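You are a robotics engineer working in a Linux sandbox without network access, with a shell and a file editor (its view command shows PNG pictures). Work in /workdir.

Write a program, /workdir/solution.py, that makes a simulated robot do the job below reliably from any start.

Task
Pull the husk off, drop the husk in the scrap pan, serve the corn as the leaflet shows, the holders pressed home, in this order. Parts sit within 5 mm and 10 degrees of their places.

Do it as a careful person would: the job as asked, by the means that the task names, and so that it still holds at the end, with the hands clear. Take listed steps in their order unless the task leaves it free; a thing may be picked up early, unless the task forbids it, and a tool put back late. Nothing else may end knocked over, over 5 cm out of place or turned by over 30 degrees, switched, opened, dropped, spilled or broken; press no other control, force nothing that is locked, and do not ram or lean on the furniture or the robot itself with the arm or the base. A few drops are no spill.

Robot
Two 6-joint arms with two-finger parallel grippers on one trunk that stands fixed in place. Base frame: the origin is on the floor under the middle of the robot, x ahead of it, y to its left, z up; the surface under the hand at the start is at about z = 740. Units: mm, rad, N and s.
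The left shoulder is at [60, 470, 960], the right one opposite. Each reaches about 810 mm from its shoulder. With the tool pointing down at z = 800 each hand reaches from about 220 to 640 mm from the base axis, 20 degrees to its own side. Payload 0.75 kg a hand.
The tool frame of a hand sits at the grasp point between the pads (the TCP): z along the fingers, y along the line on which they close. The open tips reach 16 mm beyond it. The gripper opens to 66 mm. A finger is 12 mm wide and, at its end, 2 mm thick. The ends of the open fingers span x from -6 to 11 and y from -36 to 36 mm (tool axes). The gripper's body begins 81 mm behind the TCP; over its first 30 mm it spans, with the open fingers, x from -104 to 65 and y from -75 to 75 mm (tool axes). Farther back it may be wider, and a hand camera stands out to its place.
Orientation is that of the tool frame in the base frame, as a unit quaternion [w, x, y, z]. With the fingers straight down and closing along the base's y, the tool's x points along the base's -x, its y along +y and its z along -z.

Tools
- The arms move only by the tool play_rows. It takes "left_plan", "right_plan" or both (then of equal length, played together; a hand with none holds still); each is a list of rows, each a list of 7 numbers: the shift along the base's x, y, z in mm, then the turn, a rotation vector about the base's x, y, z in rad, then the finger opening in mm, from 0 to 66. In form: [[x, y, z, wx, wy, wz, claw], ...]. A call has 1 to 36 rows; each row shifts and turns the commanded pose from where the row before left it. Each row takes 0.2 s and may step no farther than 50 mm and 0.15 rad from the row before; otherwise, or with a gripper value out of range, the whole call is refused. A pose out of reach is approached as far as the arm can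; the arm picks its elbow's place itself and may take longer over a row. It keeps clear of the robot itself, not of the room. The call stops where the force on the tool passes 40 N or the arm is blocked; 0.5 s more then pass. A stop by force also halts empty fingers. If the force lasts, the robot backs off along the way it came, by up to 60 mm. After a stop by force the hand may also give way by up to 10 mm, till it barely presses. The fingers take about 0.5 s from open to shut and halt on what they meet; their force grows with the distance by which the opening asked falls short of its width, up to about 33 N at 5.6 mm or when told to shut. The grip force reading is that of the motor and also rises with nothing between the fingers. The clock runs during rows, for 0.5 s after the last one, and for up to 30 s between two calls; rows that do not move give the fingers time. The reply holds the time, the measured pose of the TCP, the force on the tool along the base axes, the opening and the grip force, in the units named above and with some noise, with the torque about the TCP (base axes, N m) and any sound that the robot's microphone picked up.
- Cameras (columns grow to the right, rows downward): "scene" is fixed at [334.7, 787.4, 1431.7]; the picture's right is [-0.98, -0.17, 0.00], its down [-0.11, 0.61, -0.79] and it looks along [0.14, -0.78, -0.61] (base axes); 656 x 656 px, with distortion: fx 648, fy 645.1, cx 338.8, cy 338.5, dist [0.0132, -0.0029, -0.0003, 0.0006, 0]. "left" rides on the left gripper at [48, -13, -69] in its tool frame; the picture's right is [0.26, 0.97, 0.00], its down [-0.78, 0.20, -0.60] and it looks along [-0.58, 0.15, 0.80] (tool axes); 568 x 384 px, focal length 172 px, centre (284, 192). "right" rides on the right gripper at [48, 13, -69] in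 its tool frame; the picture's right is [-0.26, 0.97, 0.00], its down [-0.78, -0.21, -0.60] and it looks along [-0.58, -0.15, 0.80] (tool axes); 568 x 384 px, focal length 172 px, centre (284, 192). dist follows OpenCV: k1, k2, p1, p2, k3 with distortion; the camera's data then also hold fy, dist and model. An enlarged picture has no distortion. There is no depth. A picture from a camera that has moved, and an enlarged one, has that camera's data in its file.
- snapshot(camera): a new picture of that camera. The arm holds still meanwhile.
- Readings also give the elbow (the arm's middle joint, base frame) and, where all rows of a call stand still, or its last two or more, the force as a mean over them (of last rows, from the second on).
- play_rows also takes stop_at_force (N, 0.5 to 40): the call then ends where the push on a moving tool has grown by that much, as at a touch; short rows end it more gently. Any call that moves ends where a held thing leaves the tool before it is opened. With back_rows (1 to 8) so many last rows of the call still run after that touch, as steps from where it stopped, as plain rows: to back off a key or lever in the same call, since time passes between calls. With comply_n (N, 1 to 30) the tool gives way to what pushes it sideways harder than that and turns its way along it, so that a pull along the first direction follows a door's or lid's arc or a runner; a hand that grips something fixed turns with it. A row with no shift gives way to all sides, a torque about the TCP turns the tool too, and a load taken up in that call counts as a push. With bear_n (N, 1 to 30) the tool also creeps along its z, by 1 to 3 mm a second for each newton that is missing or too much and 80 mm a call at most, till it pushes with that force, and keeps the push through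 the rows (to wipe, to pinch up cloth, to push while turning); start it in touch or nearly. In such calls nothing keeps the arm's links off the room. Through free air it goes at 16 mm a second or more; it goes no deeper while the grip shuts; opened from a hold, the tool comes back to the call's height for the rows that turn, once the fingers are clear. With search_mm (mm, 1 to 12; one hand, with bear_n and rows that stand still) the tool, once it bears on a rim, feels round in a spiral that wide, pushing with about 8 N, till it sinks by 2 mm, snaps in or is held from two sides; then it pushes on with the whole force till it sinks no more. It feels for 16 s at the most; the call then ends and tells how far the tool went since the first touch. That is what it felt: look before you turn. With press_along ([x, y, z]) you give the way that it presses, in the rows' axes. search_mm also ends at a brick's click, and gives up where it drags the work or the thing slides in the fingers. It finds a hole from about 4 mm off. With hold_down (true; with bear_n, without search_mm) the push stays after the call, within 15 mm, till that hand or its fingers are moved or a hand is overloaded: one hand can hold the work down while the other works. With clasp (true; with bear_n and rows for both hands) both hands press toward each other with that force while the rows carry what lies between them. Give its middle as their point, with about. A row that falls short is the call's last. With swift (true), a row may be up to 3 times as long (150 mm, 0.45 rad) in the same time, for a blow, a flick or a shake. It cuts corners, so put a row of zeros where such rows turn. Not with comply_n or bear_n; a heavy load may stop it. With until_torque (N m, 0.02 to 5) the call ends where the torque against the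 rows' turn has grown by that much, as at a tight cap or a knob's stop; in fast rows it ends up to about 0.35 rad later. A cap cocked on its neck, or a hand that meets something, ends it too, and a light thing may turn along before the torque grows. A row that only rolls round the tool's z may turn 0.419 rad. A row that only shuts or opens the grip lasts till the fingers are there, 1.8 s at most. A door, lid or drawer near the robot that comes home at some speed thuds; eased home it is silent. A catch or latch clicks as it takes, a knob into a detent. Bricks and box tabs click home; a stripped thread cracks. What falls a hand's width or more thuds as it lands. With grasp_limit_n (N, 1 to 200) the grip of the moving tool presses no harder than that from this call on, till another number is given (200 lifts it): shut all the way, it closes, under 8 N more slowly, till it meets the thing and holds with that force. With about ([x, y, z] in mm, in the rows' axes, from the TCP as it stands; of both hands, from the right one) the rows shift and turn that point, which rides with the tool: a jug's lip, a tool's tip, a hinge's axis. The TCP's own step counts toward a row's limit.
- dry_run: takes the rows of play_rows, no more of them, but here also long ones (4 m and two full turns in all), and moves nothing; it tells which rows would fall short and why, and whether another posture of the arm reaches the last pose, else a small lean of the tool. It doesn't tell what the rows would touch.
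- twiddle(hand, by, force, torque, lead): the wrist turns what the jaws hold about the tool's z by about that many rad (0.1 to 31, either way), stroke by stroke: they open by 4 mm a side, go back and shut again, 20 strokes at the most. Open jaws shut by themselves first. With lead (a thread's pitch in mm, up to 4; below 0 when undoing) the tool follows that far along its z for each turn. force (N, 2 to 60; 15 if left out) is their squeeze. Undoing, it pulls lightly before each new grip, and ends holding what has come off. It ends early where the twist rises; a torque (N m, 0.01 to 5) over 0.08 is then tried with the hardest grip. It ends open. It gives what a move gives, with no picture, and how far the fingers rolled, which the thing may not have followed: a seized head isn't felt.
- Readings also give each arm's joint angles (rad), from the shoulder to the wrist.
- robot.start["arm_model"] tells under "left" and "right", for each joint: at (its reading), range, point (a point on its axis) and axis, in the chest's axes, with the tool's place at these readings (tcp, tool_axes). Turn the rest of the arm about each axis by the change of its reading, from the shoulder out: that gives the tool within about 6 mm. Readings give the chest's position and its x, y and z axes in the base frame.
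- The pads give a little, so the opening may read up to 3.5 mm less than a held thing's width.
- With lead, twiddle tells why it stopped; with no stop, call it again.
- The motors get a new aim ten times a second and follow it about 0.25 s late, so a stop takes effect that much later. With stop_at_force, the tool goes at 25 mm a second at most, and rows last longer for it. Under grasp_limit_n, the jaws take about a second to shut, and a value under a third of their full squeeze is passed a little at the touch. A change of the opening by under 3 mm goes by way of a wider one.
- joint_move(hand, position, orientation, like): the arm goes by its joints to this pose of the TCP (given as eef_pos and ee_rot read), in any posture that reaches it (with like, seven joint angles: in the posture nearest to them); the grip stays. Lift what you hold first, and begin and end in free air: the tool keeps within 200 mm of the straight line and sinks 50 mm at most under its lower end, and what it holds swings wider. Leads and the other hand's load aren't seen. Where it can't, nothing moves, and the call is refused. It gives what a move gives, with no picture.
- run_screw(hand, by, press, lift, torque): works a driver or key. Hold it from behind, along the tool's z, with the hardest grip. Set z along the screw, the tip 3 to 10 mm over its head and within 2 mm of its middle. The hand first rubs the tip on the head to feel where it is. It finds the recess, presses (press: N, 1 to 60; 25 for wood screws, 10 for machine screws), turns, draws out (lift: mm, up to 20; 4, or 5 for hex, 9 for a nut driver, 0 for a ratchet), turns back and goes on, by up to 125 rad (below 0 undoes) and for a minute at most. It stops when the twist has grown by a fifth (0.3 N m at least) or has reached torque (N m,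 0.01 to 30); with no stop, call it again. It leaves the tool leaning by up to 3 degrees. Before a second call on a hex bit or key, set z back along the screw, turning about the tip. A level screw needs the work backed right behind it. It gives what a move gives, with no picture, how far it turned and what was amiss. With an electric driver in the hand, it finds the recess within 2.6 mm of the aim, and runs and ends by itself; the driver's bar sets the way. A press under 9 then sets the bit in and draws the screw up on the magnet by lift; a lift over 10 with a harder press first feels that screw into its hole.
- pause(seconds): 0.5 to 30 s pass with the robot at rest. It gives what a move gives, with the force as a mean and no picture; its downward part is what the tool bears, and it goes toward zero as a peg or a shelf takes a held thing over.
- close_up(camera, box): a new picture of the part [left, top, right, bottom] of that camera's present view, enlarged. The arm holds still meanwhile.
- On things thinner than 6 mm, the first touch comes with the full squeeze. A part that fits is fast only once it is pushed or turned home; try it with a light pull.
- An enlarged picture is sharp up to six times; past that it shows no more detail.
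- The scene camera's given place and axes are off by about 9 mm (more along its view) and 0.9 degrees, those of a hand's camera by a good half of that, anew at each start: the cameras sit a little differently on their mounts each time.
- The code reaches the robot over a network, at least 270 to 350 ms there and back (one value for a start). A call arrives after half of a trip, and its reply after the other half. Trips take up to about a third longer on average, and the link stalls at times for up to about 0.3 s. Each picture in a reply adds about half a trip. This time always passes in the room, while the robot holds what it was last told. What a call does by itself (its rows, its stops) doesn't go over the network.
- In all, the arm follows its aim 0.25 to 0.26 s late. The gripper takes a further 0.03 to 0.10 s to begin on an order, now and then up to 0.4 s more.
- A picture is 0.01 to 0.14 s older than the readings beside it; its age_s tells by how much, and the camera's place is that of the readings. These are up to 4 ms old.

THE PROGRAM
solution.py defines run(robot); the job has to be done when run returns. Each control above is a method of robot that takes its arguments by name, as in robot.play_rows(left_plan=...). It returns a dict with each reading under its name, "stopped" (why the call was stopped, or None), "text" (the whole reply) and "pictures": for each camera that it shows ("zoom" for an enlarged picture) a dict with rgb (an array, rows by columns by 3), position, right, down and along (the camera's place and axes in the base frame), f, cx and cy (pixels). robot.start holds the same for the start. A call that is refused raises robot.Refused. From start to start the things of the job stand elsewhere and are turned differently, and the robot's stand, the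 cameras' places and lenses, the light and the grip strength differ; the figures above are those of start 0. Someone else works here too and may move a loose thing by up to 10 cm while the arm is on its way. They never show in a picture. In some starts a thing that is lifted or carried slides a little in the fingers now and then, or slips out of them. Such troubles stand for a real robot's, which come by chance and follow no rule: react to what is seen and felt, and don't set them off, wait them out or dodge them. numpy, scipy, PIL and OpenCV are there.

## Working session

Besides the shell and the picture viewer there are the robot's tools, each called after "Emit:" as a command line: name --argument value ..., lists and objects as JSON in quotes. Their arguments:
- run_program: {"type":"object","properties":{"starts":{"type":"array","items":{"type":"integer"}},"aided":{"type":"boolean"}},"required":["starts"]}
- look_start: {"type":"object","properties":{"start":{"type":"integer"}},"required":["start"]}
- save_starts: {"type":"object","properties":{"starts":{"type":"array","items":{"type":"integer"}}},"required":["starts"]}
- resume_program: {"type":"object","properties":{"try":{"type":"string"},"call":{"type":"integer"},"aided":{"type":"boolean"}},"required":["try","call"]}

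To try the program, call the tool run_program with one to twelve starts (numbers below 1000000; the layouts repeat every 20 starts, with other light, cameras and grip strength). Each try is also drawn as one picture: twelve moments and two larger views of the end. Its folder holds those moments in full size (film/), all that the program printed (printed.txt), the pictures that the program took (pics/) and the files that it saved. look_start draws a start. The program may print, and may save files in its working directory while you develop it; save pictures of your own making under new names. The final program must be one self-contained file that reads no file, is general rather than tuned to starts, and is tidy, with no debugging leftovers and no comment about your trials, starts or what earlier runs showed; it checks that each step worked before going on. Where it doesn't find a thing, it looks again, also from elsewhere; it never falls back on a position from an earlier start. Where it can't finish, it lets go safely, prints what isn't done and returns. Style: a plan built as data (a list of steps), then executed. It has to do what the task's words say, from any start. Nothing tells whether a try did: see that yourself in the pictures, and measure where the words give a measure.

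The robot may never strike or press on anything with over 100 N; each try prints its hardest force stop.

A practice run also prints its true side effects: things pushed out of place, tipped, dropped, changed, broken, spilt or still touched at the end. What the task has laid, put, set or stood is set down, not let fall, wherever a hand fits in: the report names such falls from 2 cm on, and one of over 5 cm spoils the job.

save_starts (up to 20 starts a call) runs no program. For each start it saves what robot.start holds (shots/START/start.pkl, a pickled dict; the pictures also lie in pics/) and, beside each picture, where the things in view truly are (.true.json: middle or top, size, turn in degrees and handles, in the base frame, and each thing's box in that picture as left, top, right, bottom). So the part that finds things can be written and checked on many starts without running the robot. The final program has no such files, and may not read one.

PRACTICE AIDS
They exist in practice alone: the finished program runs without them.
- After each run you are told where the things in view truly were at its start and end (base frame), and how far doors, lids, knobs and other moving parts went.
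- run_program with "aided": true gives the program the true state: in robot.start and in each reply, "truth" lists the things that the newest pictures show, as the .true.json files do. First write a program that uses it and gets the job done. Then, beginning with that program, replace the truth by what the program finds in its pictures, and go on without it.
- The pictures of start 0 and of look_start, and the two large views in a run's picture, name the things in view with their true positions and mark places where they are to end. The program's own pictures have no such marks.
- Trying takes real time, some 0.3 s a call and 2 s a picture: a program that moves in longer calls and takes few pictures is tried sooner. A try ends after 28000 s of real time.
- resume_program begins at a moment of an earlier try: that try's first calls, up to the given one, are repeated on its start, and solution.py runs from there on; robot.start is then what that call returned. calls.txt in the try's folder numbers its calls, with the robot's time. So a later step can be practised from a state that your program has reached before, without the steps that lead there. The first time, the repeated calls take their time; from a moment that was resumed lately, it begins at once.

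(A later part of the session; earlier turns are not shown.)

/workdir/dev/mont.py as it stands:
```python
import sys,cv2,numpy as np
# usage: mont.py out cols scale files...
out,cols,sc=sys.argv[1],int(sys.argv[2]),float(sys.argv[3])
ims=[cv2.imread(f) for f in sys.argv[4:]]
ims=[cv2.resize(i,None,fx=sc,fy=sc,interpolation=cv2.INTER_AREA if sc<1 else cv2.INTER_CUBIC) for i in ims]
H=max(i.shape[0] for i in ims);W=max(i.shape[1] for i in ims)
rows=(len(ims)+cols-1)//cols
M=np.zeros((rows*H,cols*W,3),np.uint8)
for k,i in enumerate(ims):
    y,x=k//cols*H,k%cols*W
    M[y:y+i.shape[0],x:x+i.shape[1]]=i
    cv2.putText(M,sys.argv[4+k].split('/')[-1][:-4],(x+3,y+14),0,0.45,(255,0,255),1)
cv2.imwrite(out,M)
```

```bash
cd /workdir; cat src/n_handle.py
```

```text
# ---------------------------------------------------------------- looking things up

LOOKOUTS = [("right", 450, -290), ("left", 440, 255), ("right", 430, -70), ("left", 430, 70),
            ("right", 380, -380), ("left", 380, 390), ("right", 540, -200), ("left", 540, 200),
            ("right", 330, -170), ("left", 330, 170), ("left", 520, 400)]
FOOT = {HOLDER: BLOCK_TOP, CROCK: BOARD_TOP + CROCK_HALF}      # the height of the frames of things that stand


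def lookouts(rig, near):
    """Yields pictures of the table from one place after another, those near a point first, and their middles."""
    for side, x, y in sorted(LOOKOUTS, key=lambda spot: np.hypot(spot[1] - near[0], spot[2] - near[1])):
        arm = getattr(rig, side)
        rig.go(arm, viewpoint(arm, vec(x, y, TABLE + 35), 90, 12, 0, 370))
        yield rig.look(arm), vec(x, y, 0)


def new_things(known, kind, fits, least):
    """Things for the good fits that do not belong to any known one, best first."""
    found = []
    for fit in sorted(fits, key=lambda fit: -fit.quality):
        core = fit.pose.outer(np.outer(kind.ends.mean() + np.ptp(kind.ends) * vec(-0.3, 0, 0.3), UP))
        if fit.quality > least and all(other.distance(core).min() > 0 for other in known + found):
            found.append(Thing(kind, fit.pose))
    return found


def row_frame(things, heading):
    """The frame on the table under the middle of things in rows; its x lies along them, near this heading."""
    points = np.array([thing.pose.p for thing in things]) * [1, 1, 0]
    middle = points.mean(0)
    lengthwise = heading_of(np.linalg.svd(points - middle)[2][0])
    return planar(*middle[:2], heading + wrap(2 * (lengthwise - heading)) / 2)


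def survey_right(rig, scene):
    """Finds the pan, and the holders in their block. The crock is left to be looked for, beside the block first."""
    for view, spot in lookouts(rig, vec(450, -400)):
        scene.pan = scene.pan or find_pan(view, spot + [50, 0, 0])
        fits = find_standing(view, HOLDER, spot + BLOCK_TOP * UP, 220, 8)
        holders = new_things([], HOLDER, fits, 0.25)
        log("holders", [round(f.quality, 2) for f in fits], scene.pan and scene.pan.p)
        if scene.pan and len(holders) == 8:
            block = row_frame(holders, 90 * DEG) * Pose(np.zeros(3), rot_z(-90 * DEG))
            if all(np.all(np.abs(block.inner(h.pose.p)[:2]) < BLOCK_HALF[:2] - 10) for h in holders):
                scene.block, scene.tray = block, block.shifted(-36 * block.R[:, 1])
                scene.things += holders
                scene.lost.append(Thing(CROCK, block.shifted(-136 * block.R[:, 1])))
                return
    raise Trouble("the pan and the eight holders were not found")


def survey_left(rig, scene):
    """Finds the ear, the bare cobs and their board."""
    for view, spot in lookouts(rig, vec(440, 280)):
        found = []
        for kind, count in ((EAR, 1), (COB, 3)):
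            fits = find_lying(view, kind, spot + (BOARD_TOP + kind.rest) * UP, 220, 6)
            log(kind.name, [round(f.quality, 2) for f in fits])
            found += new_things(found, kind, fits, 0.3)[:count]
        if len(found) == 4:
            row = row_frame(found[1:], 0)
            scene.board = row.shifted(row.R @ vec(-39, 38, 0))
            scene.things += found
            return
    raise Trouble("the ear and the three bare cobs were not found")


def candidates(rig, kind, near):
    """Yields pictures, with the fits of this kind in them. Each lookout first enlarges the place round a point."""
    def fits(view, spot, reach):
        standing = find_standing(view, kind, spot + FOOT[kind] * UP, reach, 14) if kind in FOOT else []
        if kind is CROCK:
            yield view, standing
        lying = find_lying(view, kind, spot + (TABLE + 8 + kind.rest) * UP, reach, 12)
        yield view, lying if kind is CROCK else standing + lying

    near = near * [1, 1, 0]
    for view, spot in lookouts(rig, near):
        if view.shows(view.project(near + BOARD_TOP * UP), 20):
            enlarged = rig.look_closely(view.arm, near + turned_part((BOARD_TOP, 120 + np.ptp(kind.ends) / 2)))
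            yield from fits(enlarged, near, 120)
        yield from fits(view, spot, 220)


def search(rig, scene, kind, near):
    """Looks from one place after another until no thing of this kind is lost, or all places are tried."""
    for view, fits in candidates(rig, kind, near):
        log("search", kind.name, view.name[:4], [round(f.quality, 2) for f in fits])
        for thing in new_things(scene.things, kind, fits, 0.22):
            lost = [other for other in scene.lost if other.kind is kind]
            if lost and confirm(rig, scene, view, thing):
                scene.things.append(thing)
                scene.lost.remove(lost[0])
        if not any(other.kind is kind for other in scene.lost):
            return


def in_line(others, view, kind, pose):
    """Whether one of the others is seen in the same direction as the middle of a thing in this pose."""
    middle = pose.outer(kind.ends.mean() * UP)
    sight = middle + np.outer(np.arange(-70, 70, 4), unit(view.pose.p - middle))
    return any(other.distance(sight).min() < 0 for other in others)


def confirm(rig, scene, view, thing):
    """Tells by an enlarged picture whether a thing is there, and is not just a known one seen against the table."""
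    if not thing.upright or thing.kind is CROCK:
        middle = thing.pose.outer(thing.kind.ends.mean() * UP)
        height = scene.at_rest(thing.kind, thing.pose).p[2]
        thing.pose = thing.pose.shifted(view.on_plane(view.project(middle), height) - middle)
    if in_line([other for other in scene.things if other.kind is thing.kind], view, thing.kind, thing.pose):
        return False
    # The husk in the pan and the pale block can look like a cob.
    ground = scene.support(thing.pose.outer([thing.kind.ends.mean() * UP]))[0]
    if ground == PAN_FLOOR and thing.kind is not HUSK or ground == BLOCK_TOP and thing.kind is COB:
        return False
    fit = fit_round(rig.look_closely(view.arm, thing.surroundings()), thing.kind, thing.pose,
                    STANDING if thing.upright else LYING)
    log("confirm", thing.kind.name, round(fit.quality, 2), fit.pose.p, fit.pose.R[:, 2])
    thing.pose = fit.pose
    least = 0.54 if thing.kind is CROCK and not thing.upright else 0.4
    return bool(new_things(scene.things, thing.kind, [fit], least))


def find(rig, scene, kind):
    """The loose things of a kind; lost ones are looked for first."""
    for thing in scene.lost:
        if thing.kind is kind:
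            search(rig, scene, kind, thing.pose.p)
            break
    if not scene.loose(kind):
        raise Trouble(f"no {kind.name} was found")
    return scene.loose(kind)


def mislay(scene, *things):
    for thing in things:
        if thing in scene.things:
            scene.things.remove(thing)
            scene.lost.append(thing)


def see(rig, scene, arm, thing):
    """Looks at a thing from close by and puts its pose right. Returns whether it was seen."""
    kind, resting = thing.kind, thing in scene.things
    doubt = IN_THE_AIR if not resting else STANDING if thing.upright else LYING
    if (doubt is LYING or kind is CROCK) and not thing.placed:
        thing.pose = scene.at_rest(kind, thing.pose)
    view, stuck = rig.look(arm), kind is HOLDER and thing.placed
    fits = [fit_stuck(view, thing.pose) if stuck else fit_round(view, kind, thing.pose, doubt)]
    others = [other for other in scene.things if other is not thing and other.kind is kind]
    # Glare takes up to half the outline of a holder that is seen from its end.
    least, sure = (0.42, 0.6) if kind is not HOLDER else (0.27, 0.33) if doubt is STANDING else (0.35, 0.6)
    if resting and not thing.placed and fits[0].quality < sure:
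        nearby = (find_standing if thing.upright else find_lying)(view, kind, thing.pose.p, 120, 4)
        fits += [fit for fit in nearby if not in_line(others, view, kind, fit.pose)]
    found = new_things(others, kind, fits, least)
    log("see", kind.name, view.name[:4], [round(f.quality, 2) for f in fits[:3]], found and (found[0].pose.p - thing.pose.p).round(1))
    if found:
        axis = found[0].axis * (np.sign(found[0].axis @ thing.axis) if kind in (COB, CROCK) else 1)
        thing.pose = along(found[0].pose.p, axis)
    return bool(found)


def see_held(rig, arm, view=None):
    """Looks how a thing sits in the fingers, in which it may have turned or slid."""
    thing, pads = arm.thing, Pose(vec(PAD_X, 0, 7), np.eye(3))
    thing.pose = arm.pose * arm.held
    view = view or rig.look_closely(arm, thing.surroundings())
    for slides in ([(0, 0)], itertools.product((0, -7, 7), (0, 5))):
        slips = [pads * Pose(vec(x, 0, z), rot_y(a * DEG)) * pads.inverse() for x, z in slides
                 for a in ([0] if thing.kind is CROCK else [0, -10, 10, -20, 20])]
        fit = best(fit_held(view, thing.kind, arm.pose * slip * arm.held) for slip in slips)
        if fit.quality > 0.62:
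            break
    log("held", thing.kind.name, view.name[:4], round(fit.quality, 2), (arm.pose.inverse() * fit.pose).p - arm.held.p, np.round(np.arccos(-(arm.pose.inverse() * fit.pose).R[2, 2]) / DEG))
    if fit.quality > 0.35:
        thing.pose, arm.held = fit.pose, arm.pose.inverse() * fit.pose


def see_server(rig, scene, view):
    """Puts the server's pose right as this picture shows it. Returns whether it was seen about where it stood."""
    known, spread = scene.server, vec(5, 5, 1.5, 0.004, 0.004, 0.02)
    held = [Thing(arm.thing.kind, arm.pose * arm.held) for arm in rig.arms if arm.thing]
    feature = server_feature(view, [thing.seen_from(known) for thing in scene.things + held])

    def fitted(x, shift, reaches):
        return EdgeFit(view, lambda x: known.nudged(x * spread).inverse() * view.pose,
                       x + np.r_[shift, 0, 0, 0] / spread, [feature], reaches)

    # Its edges lie so close together that a fit can settle on the next one.
    rough = best(fitted(0, mm * known.R[:, 0], (7, 4, 2)) for mm in (0, -7, 7))
    fits = {mm: fitted(rough.x, mm * known.R[:, 1], (2.5, 1.6, 1.2)) for mm in (0, -5.5, 5.5)}
    fit = fits[max(fits, key=lambda mm: fits[mm].score - abs(mm))]
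    log("server", view.name[:4], round(fit.share, 2), round(fit.score), fit.x * spread * [1, 1, 1, 57, 57, 57])
    if fit.share < 0.3 or fit.score < 15:
        return False
    across = np.abs(fit.points[:, 1]) > GROOVE_END - 1
    if fit.good[across].sum() < 0.35 * across.sum() - 1:
        return False
    seen, middle = known.nudged(fit.x * spread), fit.points[fit.good].mean(0)
    under, yaw = view.on_plane(view.project(seen.outer(middle)), TABLE + middle[2]), heading_of(seen.R[:, 0])
    scene.move_server(planar(*(under - rot_z(yaw) @ middle)[:2], yaw))
    return True


def find_server(rig, scene):
    """Looks for the server from other places: where it stood, or else anywhere."""
    for view, _ in lookouts(rig, scene.server.p):
        if see_server(rig, scene, view):
            return
        served = [thing.seen_from(scene.server) for thing in scene.things if thing.placed]
        fit = seek_server(view, doubt=0.3, served=served)
        if fit:
            home = scene.server.inverse() * scene.server_found
            scene.move_server(fit.server)
            see_server(rig, scene, view)
            scene.server_found = scene.server * home
            return
    raise Trouble("the server was not found")


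def check_server(rig, scene, arm):
    """Looks how the server stands from where a hand is, and returns the picture.

    If the server isn't made out, it is looked for from elsewhere, and the hand comes back to it."""
    view, beside = rig.look(arm), scene.server.inverse() * arm.pose
    if not see_server(rig, scene, view):
        find_server(rig, scene)
        rig.go(arm, scene.server * beside)
        view = rig.look(arm)
        see_server(rig, scene, view)
    return view


# ---------------------------------------------------------------- taking and leaving

def choose_grip(scene, arm, thing, grips, place=None):
    """The roomiest of the ways that grips(place) lists to take a thing, with its opening; or None."""
    place = place or thing.pose
    for width in (OPENING[thing.kind], LET_GO[thing.kind]):
        grip = roomiest(grips(place), lambda grip: scene.squeeze(
            arm, [grip.pose(place, away) for away in (0, 0.5, 1)], width, [thing]))
        if grip:
            grip.width = width
            return grip
    return None


def first_in_reach(scene, arms, things, grips):
    """The first of these things that one of these hands can take, with that hand."""
    for thing, arm in itertools.product(things, arms):
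        if choose_grip(scene, arm, thing, grips):
            return arm, thing
    raise Trouble("what is needed next is out of reach")


def approach(rig, scene, arm, thing, grips, spying):
    """Brings the open hand close to a thing, by sight, and returns the grip to take it with."""
    def come(options):
        grip = choose_grip(scene, arm, thing, options)
        if grip is None:
            raise Trouble(f"the {arm.side} hand cannot get at the {thing.kind.name}")
        arm.claw = grip.width
        rig.go(arm, grip.pose(thing.pose, 1), alone=thing in scene.loose(thing.kind))
        return grip

    for _ in range(4):
        grip, expected = come(spying or grips), thing.pose
        if not see(rig, scene, arm, thing):
            mislay(scene, *[thing] * (not thing.placed))
            raise Trouble(f"the {thing.kind.name} is not where it was")
        if np.linalg.norm(thing.pose.p - expected.p) < 14 and thing.axis @ expected.R[:, 2] > 0.98:
            return come(grips) if spying else grip
        if thing.kind is HOLDER and thing.upright:
            mislay(scene, *[holder for holder in scene.loose(HOLDER) if holder.upright])
            raise Trouble("the holders do not stand as they did")
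    raise Trouble(f"the {thing.kind.name} does not keep still")


def take(rig, scene, arm, thing, grips, spying=None):
    """Takes hold of a thing.

    grips(pose) lists the ways to do so, the best first. The hand looks from where it starts, or else from where
    one of the spying grips would start."""
    grip = approach(rig, scene, arm, thing, grips, spying)
    narrow, wide = GRIPPED[thing.kind]
    try:
        rig.move(arm, grip.pose(thing.pose, 0.7), grip.pose(thing.pose), speed=55)
        rig.settle(arm, grip.pose(thing.pose))
        if not narrow < rig.grip(arm, 0) < wide:
            raise Trouble(f"the {arm.side} hand missed the {thing.kind.name}")
    except Trouble:
        log("missed", arm.width)
        mislay(scene, *[thing] * (thing.kind is HOLDER and not thing.placed))
        rig.grip(arm, grip.width)
        rig.move(arm, grip.pose(thing.pose, 1), speed=55, free=False)
        raise
    log("shut", arm.side, thing.kind.name, arm.width, arm.error)
    seen = arm.pose.inverse() * thing.pose
    arm.thing, arm.held = thing, along(seen.p * [1, 0, 1], seen.R[:, 2] * [1, 0, 1])
    if thing in scene.things:
        scene.things.remove(thing)


def let_go(rig, scene, arm, back=0, up=0):
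    """Opens the hand and draws it away, back along its fingers and up."""
    thing, arm.thing, arm.bound = arm.thing, None, False
    if thing is not rig.other(arm).thing:
        thing.pose = along((arm.pose * arm.held).p, (arm.pose * arm.held).R[:, 2])
        scene.things.append(thing)
    rig.grip(arm, LET_GO[thing.kind])
    rig.move(arm, arm.pose.shifted(up * UP - back * arm.pose.R[:, 2]), speed=90, free=False)
    return thing


def slipped(arm):
    return arm.thing and arm.width < GRIPPED[arm.thing.kind][0]


def check_hold(*arms):
    for arm in arms:
        if slipped(arm):
            raise Trouble(f"the {arm.thing.kind.name} slipped out of the {arm.side} hand")


def hand_over(rig, scene, giver, place, wrist, grips):
    """One hand holds its thing out in a place, and the other takes it."""
    taker, thing = rig.other(giver), giver.thing
    rig.go(giver, aim(giver.held, place, wrist))
    check_hold(giver)
    thing.pose = giver.pose * giver.held
    take(rig, scene, taker, thing, grips)
    let_go(rig, scene, giver, back=50)
    check_hold(taker)


def choose_setting(scene, arm, kind, grips, place):
    """The grip with which a hand can best set a thing down in a place, and how tight that is."""
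    def squeeze(grip):
        return scene.squeeze(arm, [grip.pose(place).shifted(up * UP) for up in (1.5, 20, 45)], LET_GO[kind])

    grip = roomiest(grips, squeeze)
    return grip, squeeze(grip) if grip else np.inf


def carry(rig, scene, arm, pose):
    """Lifts what the hand holds and takes it to a pose, as low over the table as it can go."""
    start, cargo = arm.pose, arm.held.outer(arm.thing.kind.points)
    for rise in range(24, 80, 12):
        first = start.shifted(rise * UP)
        last = pose.shifted(max(first.p[2] - pose.p[2], 0) * UP)
        way = [first.towards(last, t) for t in np.linspace(0, 1, 30)]
        smooth = np.linalg.norm(rotvec(pose.R @ start.R.T)) < 100 * DEG and not arm.astray
        if smooth and scene.squeeze(arm, way, arm.width, cargo=cargo) < 10:
            rig.give_way(arm, pose)
            rig.move(arm, first, last, pose, speed=130)
            break
    else:
        rig.go(arm, pose)
    check_hold(arm)


def set_down(rig, arm, wrist, place):
    """Lowers what the hand holds until it is in a place, or meets something."""
    pose = aim(arm.held, place, wrist)
    rig.move(arm, pose.shifted(np.clip(arm.pose.p[2] - pose.p[2], 22, 45) * UP), pose.shifted(21 * UP), speed=45)
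    if arm.error[2] > 8:
        raise Trouble(f"something is in the way of the {arm.thing.kind.name}")
    least_lag = arm.error[2]
    for height in (18.5, 16, *range(14, -9, -2)):
        rig.ease({arm: arm.steer(pose.shifted(height * UP), UP)})
        lag = arm.error[2]
        least_lag = min(least_lag, lag)
        log("down", height, arm.error, arm.force)
        if height + lag < 1.5 or lag > max(least_lag + 4, 2.5):
            break
    check_hold(arm)
    log("set down", height, (arm.pose * arm.held).p - place.p, arm.force)


def stands_in_hand(arm):
    """Whether what a hand holds is gripped from its top."""
    return arm.thing.kind in FOOT and abs(arm.held.R[2, 2]) > 0.62


def free_places(scene, kind, axes, near):
    """Yields poses with one of these axes in which a thing rests flat and clear of all else, near a point first."""
    spots = [vec(x, y, 0) for x in range(290, 560, 12) for y in range(-380, 381, 6 if len(axes) == 1 else 12)]
    for spot, axis in itertools.product(sorted(spots, key=lambda spot: np.linalg.norm((spot - near)[:2])), axes):
        body = along(spot, axis).outer(kind.points[::4])
        heights = scene.support(body + (-5 if kind is CROCK and axis[2] else 8) * unit((body - body.mean(0)) * [1, 1, 0]))
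        lift = heights[0] - (body[:, 2].min() if axis[2] else -kind.rest)
        on_pegs = heights[0] == BOARD_TOP and np.abs(scene.board.inner(body)[:, 1:2] - PEG_ROWS).min() < 11
        flat = np.all(heights == heights[0]) and heights[0] in (TABLE, BLOCK_TOP, BOARD_TOP)
        if flat and not (kind in FOOT and on_pegs) and body[:, 0].min() > 270:
            if scene.distances(body + (lift + 12) * UP).min() > 7:
                yield along(spot + lift * UP, axis)


def put_aside(rig, scene, arm, near, hardship=lambda place: 0):
    """Sets what a hand holds down in a free place near a point; hardship(place) tells how unfit one is."""
    kind, standing = arm.thing.kind, stands_in_hand(arm)

    def setting(place):
        if standing:
            grips = standing_grips(arm.held, heading_of(place.p - SHOULDER[arm.side]), 30, 0, 0, 15)
            place = place.shifted((SPIKE if kind is HOLDER else 0) * UP)
        else:
            grips = [Grip(arm.held, UP)]
            tips = grips[0].pose(place).outer(hand_points(arm.width))[:, 2].min()
            place = place.shifted(np.clip(place.p[2] - kind.rest + 1 - tips, 0, 15) * UP)
        return place, *choose_setting(scene, arm, kind, grips, place)

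    axes = [UP] if standing else [level(a * DEG) for a in (90, -90, 180)]
    settings = (setting(place) for place in free_places(scene, kind, axes, near))
    chosen = roomiest(list(itertools.islice((s for s in settings if s[1]), 25)), lambda s: s[2] + hardship(s[0]))
    if chosen is None:
        raise Trouble(f"there is no place to set the {kind.name} down")
    place, grip, _ = chosen
    log("aside", place.p, place.R[:, 2])
    carry(rig, scene, arm, grip.pose(place).shifted(22 * UP))
    set_down(rig, arm, grip.wrist, place)
    thing = let_go(rig, scene, arm, up=50)
    if kind is CROCK:
        thing.pose = scene.at_rest(kind, thing.pose)
    elif standing:
        mislay(scene, thing)


def empty_hand(rig, scene, arm):
    if arm.thing:
        put_aside(rig, scene, arm, vec(380, -200 * INWARD[arm.side], 0))
```

```bash
cd /workdir; ls runs/038_start137 | grep -E "v0(28|32|36|38|55|59|61|67|73)"; python3 dev/mont.py dev/m1.png 3 0.9 runs/038_start137/v028*.png runs/038_start137/v036*.png runs/038_start137/v038*.png runs/038_start137/v055*.png runs/038_start137/v061*.png runs/038_start137/v067*.png; cat src/e_things.py
```

```text
v028_right_see.pkl
v028_right_see.png
v032_right_see.pkl
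v032_right_see.png
v036_right_see.pkl
v036_right_see.png
v038_right_see.pkl
v038_right_see.png
v055_right_see.pkl
v055_right_see.png
v059_right_see.pkl
v059_right_see.png
v061_right_see.pkl
v061_right_see.png
v067_right_see.pkl
v067_right_see.png
v073_right_see.pkl
v073_right_see.png


# ---------------------------------------------------------------- round things
# Each has its axis along the z of its frame.

def along(point, axis):
    """A frame at a point with its z along an axis; its x is level."""
    z = unit(axis)
    x = unit(np.cross(UP, z)) if abs(z[2]) < 0.999 else unit(np.cross([0, 1, 0], z))
    return Pose(point, np.stack([x, np.cross(z, x), z], 1))


def greenness(c):
    return np.minimum(c[..., 1] - c[..., 0], 1.5 * (c[..., 1] - c[..., 2])) / (c.sum(-1) + 0.3)


def holder_green(c):
    return 1.5 * np.clip(greenness(c), -0.02, 0.14)


def leaf_green(c):
    return 3.5 * np.clip(greenness(c), -0.06, 0.03)


def corn_yellow(c):
    red = np.maximum(c[..., 0] - c[..., 1], 0)
    return 2.5 * np.clip((c[..., 1] - c[..., 2] - 1.7 * red) / (c.sum(-1) + 0.3), -0.03, 0.09)


def china_white(c):
    """Brightness; in glare, only white has all of its blue."""
    return 0.3 * (c[..., 1] + c[..., 2]) + 1.5 * np.clip(c.min(-1) - 0.9, 0, 0.1)


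def tin_grey(c):
    blue = blueness(c)
    return 1.5 * np.where(blue < 0.05, np.clip(blue, -0.12, 0), -0.12)


class Kind:
    """A kind of round thing.

    It has a mass, a colour that sets it off, and convex parts as they look. rest is the height of its axis when it
    lies, and rough tells how far its outline may stray from the parts (mm)."""

    def __init__(self, name, mass, colour, rest, rough, *parts):
        self.name, self.mass, self.colour, self.rest, self.rough = name, mass, colour, rest, rough
        self.parts = [turned_part(*profile) for profile in parts]
        self.points = np.vstack([turned_part(*filled_in(profile)) for profile in parts])
        self.radius = self.points[:, 0].max()
        self.ends = vec(self.points[:, 2].min(), self.points[:, 2].max())


# A holder's frame lies under its collar, and z points along the handle, away from the spike.
# An ear is a cob in its husk. Ear and husk have the frame of that cob, and z points to the husk's tip.
# The other frames lie in the middle.
SPIKE, HANDLE = 20.0, 40.0
COB_RADIUS, COB_END, COB_AXIS_Z = 22.0, 75.0, 30.5
CROCK_HALF = 18.0

HOLDER = Kind("holder", 0.0, holder_green, 10, 2.2, [(0, 10.9), (0.8, 11.25), (3, 11.25), (5, 8.3)],
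              [(5, 8.1), (35, 8.1), (39, 7), (HANDLE, 6)])
COLLAR_RIM = circle(vec(0, 0, 3), HOLDER.radius, 120)
COB = Kind("cob", 0.2, corn_yellow, COB_RADIUS, 5,
           [(s * z, r) for s in (-1, 1) for z, r in ((76.5, 17), (75, 20.5), (71, 23.2), (62, 24.2), (20, 24.2))])
LEAVES = [(-36, 28), (20, 28), (80, 28), (108, 23), (122, 15), (132, 7)]
HUSK = Kind("husk", 0.04, leaf_green, 26, 5, LEAVES)
EAR = Kind("ear", 0.24, corn_yellow, 26, 5, LEAVES, [(-76.5, 17), (-75, 20.5), (-71, 23.2), (-62, 24.2), (-30, 24.2)])
CROCK = Kind("crock", 0.08, china_white, 22, 0.8, [(-CROCK_HALF, 22), (CROCK_HALF, 22)])

# Doubt about a pose: mm along its own x, y and z, and rad about its x and y.
STANDING, LYING = vec(7, 7, 0.4, 0.005, 0.005), vec(6, 0.5, 10, 0.01, 0.08)
IN_THE_AIR, IN_OWN_HAND = vec(1.5, 1.5, 4, 0.05, 0.04), vec(2, 2, 2, 0.06, 0.06)
HANGING, PERCHED = vec(2, 2, 1.5, 0.005, 0.005), vec(5, 5, 6, 0.005, 0.005)


def fit_pose(view, guess, doubt, features, reaches):
    def pose(x):
        return guess * Pose(np.zeros(3), np.eye(3)).nudged(np.r_[x * doubt, 0])

    fit = EdgeFit(view, lambda x: pose(x).inverse() * view.pose, np.zeros(5), features, reaches)
    fit.pose, fit.quality = pose(fit.x), fit.share
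    return fit


def husk_at_tip(view, pose):
    """Whether the top of a lying ear is green toward its tip, and greener than at its bare end."""
    def green(first, last):
        x, z = np.meshgrid(np.arange(-12, 13, 3), np.arange(first, last, 3))
        top = pose.outer(np.stack([x, np.full(x.shape, 21), z], -1))
        return np.median(greenness(view.sample(view.image, view.project(top))))

    return green(-30, 70) > max(0.004, green(-70, -42) + 0.005)


def whiter_than_ground(view, pose):
    """Whether the upper side of a lying crock is white, and paler than most of what is seen round it."""
    def paleness(c):
        return c.min(-1) - 0.5 * np.ptp(c, axis=-1)

    side = pose.outer([(x, 20, z) for x in range(-10, 11, 5) for z in range(-10, 11, 5)])
    ground = along(pose.p, view.pose.p - pose.p).outer(circle(0, 38, 36)[:, :3])
    side, ground = (view.sample(view.image, view.project(points)) for points in (side, ground))
    white = abs(np.median(blueness(side))) < 0.035
    return white and np.median(paleness(side)) > np.percentile(paleness(ground), 80) + 0.06


def fit_tipped(view, guess, turns=range(-12, 13, 4)):
    """Fits the crock lying on its side, trying these turns. In the shade it is darker than wood, so any edge counts."""
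    def outline(eye):
        return silhouette(CROCK.parts, eye, 1.5 * np.linalg.norm(eye.p) / view.f)

    def any_step(profile):
        return np.linalg.norm(profile[:, 2:] - profile[:, :-2], axis=-1)

    def best_shifted(pose):
        edges = outline(pose.inverse() * view.pose)
        points = pose.outer(edges[:, :3]) + shifts[:, None]
        across = 1.3 * unit(np.cross(edges[:, 3:] @ pose.R.T, pose.p - view.pose.p))
        inner, outer = (view.sample(view.image, view.project(points + way * across)) for way in (1, -1))
        return pose.shifted(shifts[np.sqrt(np.linalg.norm(inner - outer, axis=-1).clip(0, 0.2)).mean(1).argmax()])

    view = view.coarser(max(1, 0.6 * view.f / np.linalg.norm(guess.p - view.pose.p)))
    shifts = np.array([(x, y, 0) for x in range(-16, 17, 2) for y in range(-16, 17, 2)])
    starts = [best_shifted(along(guess.p, rot_z(a * DEG) @ guess.R[:, 2])) for a in turns]
    fit = best(fit_pose(view, pose, LYING * [1, 1, 1, 1, 3], [(unhidden(view, outline), any_step)], (3, 2, 1.3, 1.3))
               for pose in [pose for pose in starts if whiter_than_ground(view, pose)] or [guess])
    fit.quality = fit.score / len(outline(fit.pose.inverse() * view.pose)) * whiter_than_ground(view, fit.pose)
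    return fit


def fit_round(view, kind, guess, doubt):
    """Fits a round thing near a guessed pose. The fit's quality is low unless all sides that show are matched."""
    def outline(eye):
        return silhouette(kind.parts, eye, max(0.5, 1.5 * np.linalg.norm(eye.p) / view.f))

    if kind is CROCK and abs(guess.R[2, 2]) < 0.5:
        return fit_tipped(view, guess)
    view = view.coarser(max(1, kind.rough / 2 * view.f / np.linalg.norm(guess.p - view.pose.p)))
    reaches = np.geomspace(7 + kind.rough, kind.rough, 4)[[0, 1, 2, 3, 3]]
    fit = fit_pose(view, guess, doubt, [(unhidden(view, outline), colour_step(kind.colour))], reaches)
    if fit.score:
        eye = fit.pose.inverse() * view.pose
        fit.quality = min(fit.share, fit.score / (0.6 * len(outline(eye))))
        if abs(unit(eye.p)[2]) < 0.9:
            ends = np.abs(fit.points[:, 2] - kind.ends.mean()) > 0.46 * np.ptp(kind.ends)
            fit.quality = min(fit.quality, 0.2 + fit.good[ends].sum() / (ends.sum() + 2))
    return fit


def fit_held(view, kind, guess):
    """Fits a thing in the camera's own hand.

    Of a holder, the collar and the handle's end stand clear, and the curve of the collar's rim tells its tilt.
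    The crock is seen from its top, which does not tell its tilt; it hangs as it stood."""
    def ends(eye):
        edges = silhouette(HOLDER.parts, eye, 0.4)
        beside_spike = np.abs(np.cross(unit(eye.p * [1, 1, 0]), edges[:, :3])[:, 2]) > 3
        return edges[(edges[:, 2] < 4.5) & beside_spike | (edges[:, 2] > HANDLE - 2.5)]

    def rim(eye):
        return COLLAR_RIM[COLLAR_RIM[:, :2] @ unit(eye.p[:2]) > 4]

    def sides(profile):
        green = np.pad(greenness(profile), ((0, 0), (2, 2)), "edge")
        return green[:, :-6], green[:, 6:], profile[:, 2:] - profile[:, :-2]

    def green_ends(profile):
        inner, outer, step = sides(profile)
        return np.linalg.norm(step, axis=-1) * (inner - outer > 0.03)

    def green_brightens(profile):
        inner, outer, step = sides(profile)
        return step[..., 1] * (np.minimum(inner, outer) > 0.03)

    if kind is not HOLDER:
        return fit_round(view, kind, guess, HANGING if kind is CROCK else IN_OWN_HAND)
    return fit_pose(view, guess, IN_OWN_HAND, [(ends, green_ends), (rim, green_brightens)], (5, 3, 2, 1.2, 0.7, 0.6))


def fit_stuck(view, guess):
    """Fits a holder that sticks in a cob, by the part of its handle that the cob does not hide."""
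    def handle(eye):
        edges = silhouette(HOLDER.parts, eye, 0.8)
        return edges[edges[:, 2] > HANDLE / 2]

    view = view.coarser(max(1, HOLDER.rough / 2 * view.f / np.linalg.norm(guess.p - view.pose.p)))
    features = [(unhidden(view, handle), colour_step(holder_green))]
    fit = best(fit_pose(view, guess.shifted(mm * guess.R[:, 2]), LYING, features, (8, 5, 3, 2.2, 2.2))
               for mm in (0, -6, 8, 15))
    if fit.score:
        tip = fit.points[:, 2] > HANDLE - 5.1
        fit.quality = min(fit.share, fit.good[tip].sum() / (tip.sum() + 4))
    return fit


def box_distance(points, half, radius=0.0):
    """Signed distance to a box round the origin, with these half sizes and rounded edges."""
    out = np.abs(points) - half + radius
    return np.linalg.norm(np.maximum(out, 0), axis=-1) + np.minimum(out.max(-1), 0) - radius


def patches(view, colour, near, reach, half, radius, yaws=(0,), count=8):
    """Level frames round a point in which a rounded box stands out in a colour, with its contrast, best first."""
    step = max(1.5, min(half) / 14)
    size = int((np.hypot(*half) + 12) / step)
    span = step * np.arange(-int(reach / step) - size, int(reach / step) + size + 1)
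    ground = near + np.stack([*np.meshgrid(span, span), np.zeros((len(span),) * 2)], -1)
    pixels = view.project(ground)
    seen = (view.shows(pixels) & (view.sample(finger_mask(view).astype(np.uint8), pixels) == 0)).astype(np.float32)
    value = colour(view.sample(view.image, pixels)).astype(np.float32) * seen
    stencil = (ground - near)[len(span) // 2 - size:, len(span) // 2 - size:][:2 * size + 1, :2 * size + 1]
    contrasts = []
    for yaw in yaws:
        depth = box_distance((stencil @ rot_z(yaw))[..., :2], half, radius)
        bands = [(band / band.sum()).astype(np.float32) for band in (abs(depth + 9) < 8, abs(depth - 6.5) < 4.5)]
        (inner, outer), shares = ([cv2.filter2D(image, -1, band) for band in bands] for image in (value, seen))
        shown = np.clip(np.minimum(*shares), 0, 1)
        contrasts.append((inner / np.maximum(shares[0], 0.1) - outer / np.maximum(shares[1], 0.1))
                         * np.sqrt(shown) * (shown > 0.35))
    contrast = np.max(contrasts, 0) * (np.linalg.norm(ground - near, axis=-1) < reach)
    found = []
    while len(found) < count and contrast.max() > 0.015:
        top = np.unravel_index(contrast.argmax(), contrast.shape)
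        frame = Pose(ground[top], rot_z(yaws[np.argmax([c[top] for c in contrasts])]))
        found.append((frame, contrast[top]))
        contrast[box_distance(frame.inner(ground)[..., :2], half, radius) < 0.5 * min(half)] = 0
    return found


def find_lying(view, kind, near, reach, count):
    """Fits of things of this kind whose axes lie level round a point."""
    half, fits = vec(np.ptp(kind.ends) / 2, kind.radius), []
    for frame, _ in patches(view, kind.colour, near, reach, half, 8, np.arange(0, 180, 6) * DEG, count):
        guesses = [along(frame.p - kind.ends.mean() * axis, axis) for axis in (frame.R[:, 0], -frame.R[:, 0])]
        both = (fit_round(view, kind, guess, LYING) for guess in guesses)
        fits.append(fit_tipped(view, guesses[0], range(-90, 90, 10)) if kind is CROCK else
                    best(fit for fit in both if kind is not EAR or husk_at_tip(view, fit.pose)))
    return [fit for fit in fits if fit]


def find_standing(view, kind, near, reach, count):
    """Fits of things of this kind that stand round a point."""
    middle = kind.ends.mean() * UP
    found = patches(view, kind.colour, near + middle, reach, vec(1, 1) * kind.radius, kind.radius, count=count)
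    return [fit_round(view, kind, along(frame.p - middle, UP), STANDING) for frame, _ in found]


PAN_HALF = vec(137.5, 62.5, 50)


def find_pan(view, near):
    """The pan's frame on the table, with x along it toward the left; or None."""
    rim = vec(*near[:2], TABLE + PAN_HALF[2])
    for frame, contrast in patches(view, tin_grey, rim, 200, PAN_HALF[:2], 15, np.arange(44, 137, 2) * DEG, 1):
        if contrast > 0.045:
            return frame.shifted(-PAN_HALF[2] * UP)
    return None


def leaves_in_pan(view, pan):
    """The part of the pan's floor that leaves are seen to cover."""
    x, y = np.meshgrid(np.arange(-120, 121, 3), np.arange(-45, 46, 3))
    pixels = view.project(pan.outer(np.stack([x, y, 0 * x + 35], -1)))
    seen = view.shows(pixels) & (view.sample(finger_mask(view).astype(np.uint8), pixels) == 0)
    return np.mean(seen & (greenness(view.sample(view.image, pixels)) > 0.004))


def find_hole(view, guess, outward, leeway):
    """The ray to the dark dot in a cob's end face, no farther aside from a guessed point than the leeway; or None."""
    face, step = along(guess, outward), 0.25
    u, v = np.meshgrid(np.arange(-16, 16, step), np.arange(-34, 34, step))
    pixels = view.project(face.outer(np.stack([u, v, 0 * u], -1)))
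    image = cv2.GaussianBlur(view.sample(view.image, pixels), (0, 0), 0.5 / step)
    corn = (2 * image[..., 0] - image[..., 2]) * view.shows(pixels)
    ring = np.sort([np.roll(corn, np.round(p[:2] / step).astype(int), (0, 1)) for p in circle(0, 4.5, 12)], 0)[2]
    contrast = (ring - corn) / (ring + 0.1) * view.shows(pixels, 8) * (np.abs(u) < leeway) * (np.abs(v) < 29)
    top = np.unravel_index(contrast.argmax(), u.shape)
    if contrast[top] < 0.2:
        return None
    dark = np.clip(0.7 * ring[top] + 0.3 * corn[top] - corn, 0, 0.3 * (ring[top] - corn[top]))
    dark *= np.hypot(u - u[top], v - v[top]) < 4
    return unit(face.outer(vec((dark * u).sum(), (dark * v).sum(), 0) / dark.sum()) - view.pose.p)


def cob_shift(before, after, hole, outward):
    """How far outward a cob has moved between two pictures, by its end face and the kernels on top; or None."""
    def details(view, points):
        return view.sample(view.image - cv2.GaussianBlur(view.image, (0, 0), 7), view.project(points))

    angle, length = np.meshgrid(np.arange(-0.7, 0.7, 0.025), np.arange(-15, 0, 0.5))
    top = np.stack([COB_RADIUS * np.sin(angle), COB_RADIUS * np.cos(angle), length], -1).reshape(-1, 3)
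    u, v = np.meshgrid(np.arange(-23, 23, 0.6), np.arange(-14, 23, 0.8))
    beside_spike = (np.hypot(u, v) < 22.5) & ((np.abs(u) > 4.5) | (v > 6))
    face = along(hole, outward)
    points = face.outer(np.vstack([top, np.stack([u, v, 0 * u], -1)[beside_spike]]))
    points = points[before.shows(before.project(points), 3)]
    if len(points) < 300:
        return None
    shifts = np.array([(x, 0, z) for x in np.linspace(-1.4, 1.4, 5) for z in np.arange(-12, 12, 0.3)])
    moved = points + (shifts @ face.R.T)[:, None]
    shown = after.shows(after.project(moved))[..., None]
    a, b = details(before, points[None]) * shown, details(after, moved) * shown
    likeness = (a * b).sum((1, 2)) / np.sqrt((a * a).sum((1, 2)) * (b * b).sum((1, 2)) + 1e-9)
    log("likeness %.2f" % likeness.max(), round(shifts[likeness.argmax(), 2], 1))
    return shifts[likeness.argmax(), 2] if likeness.max() > 0.28 else None
```

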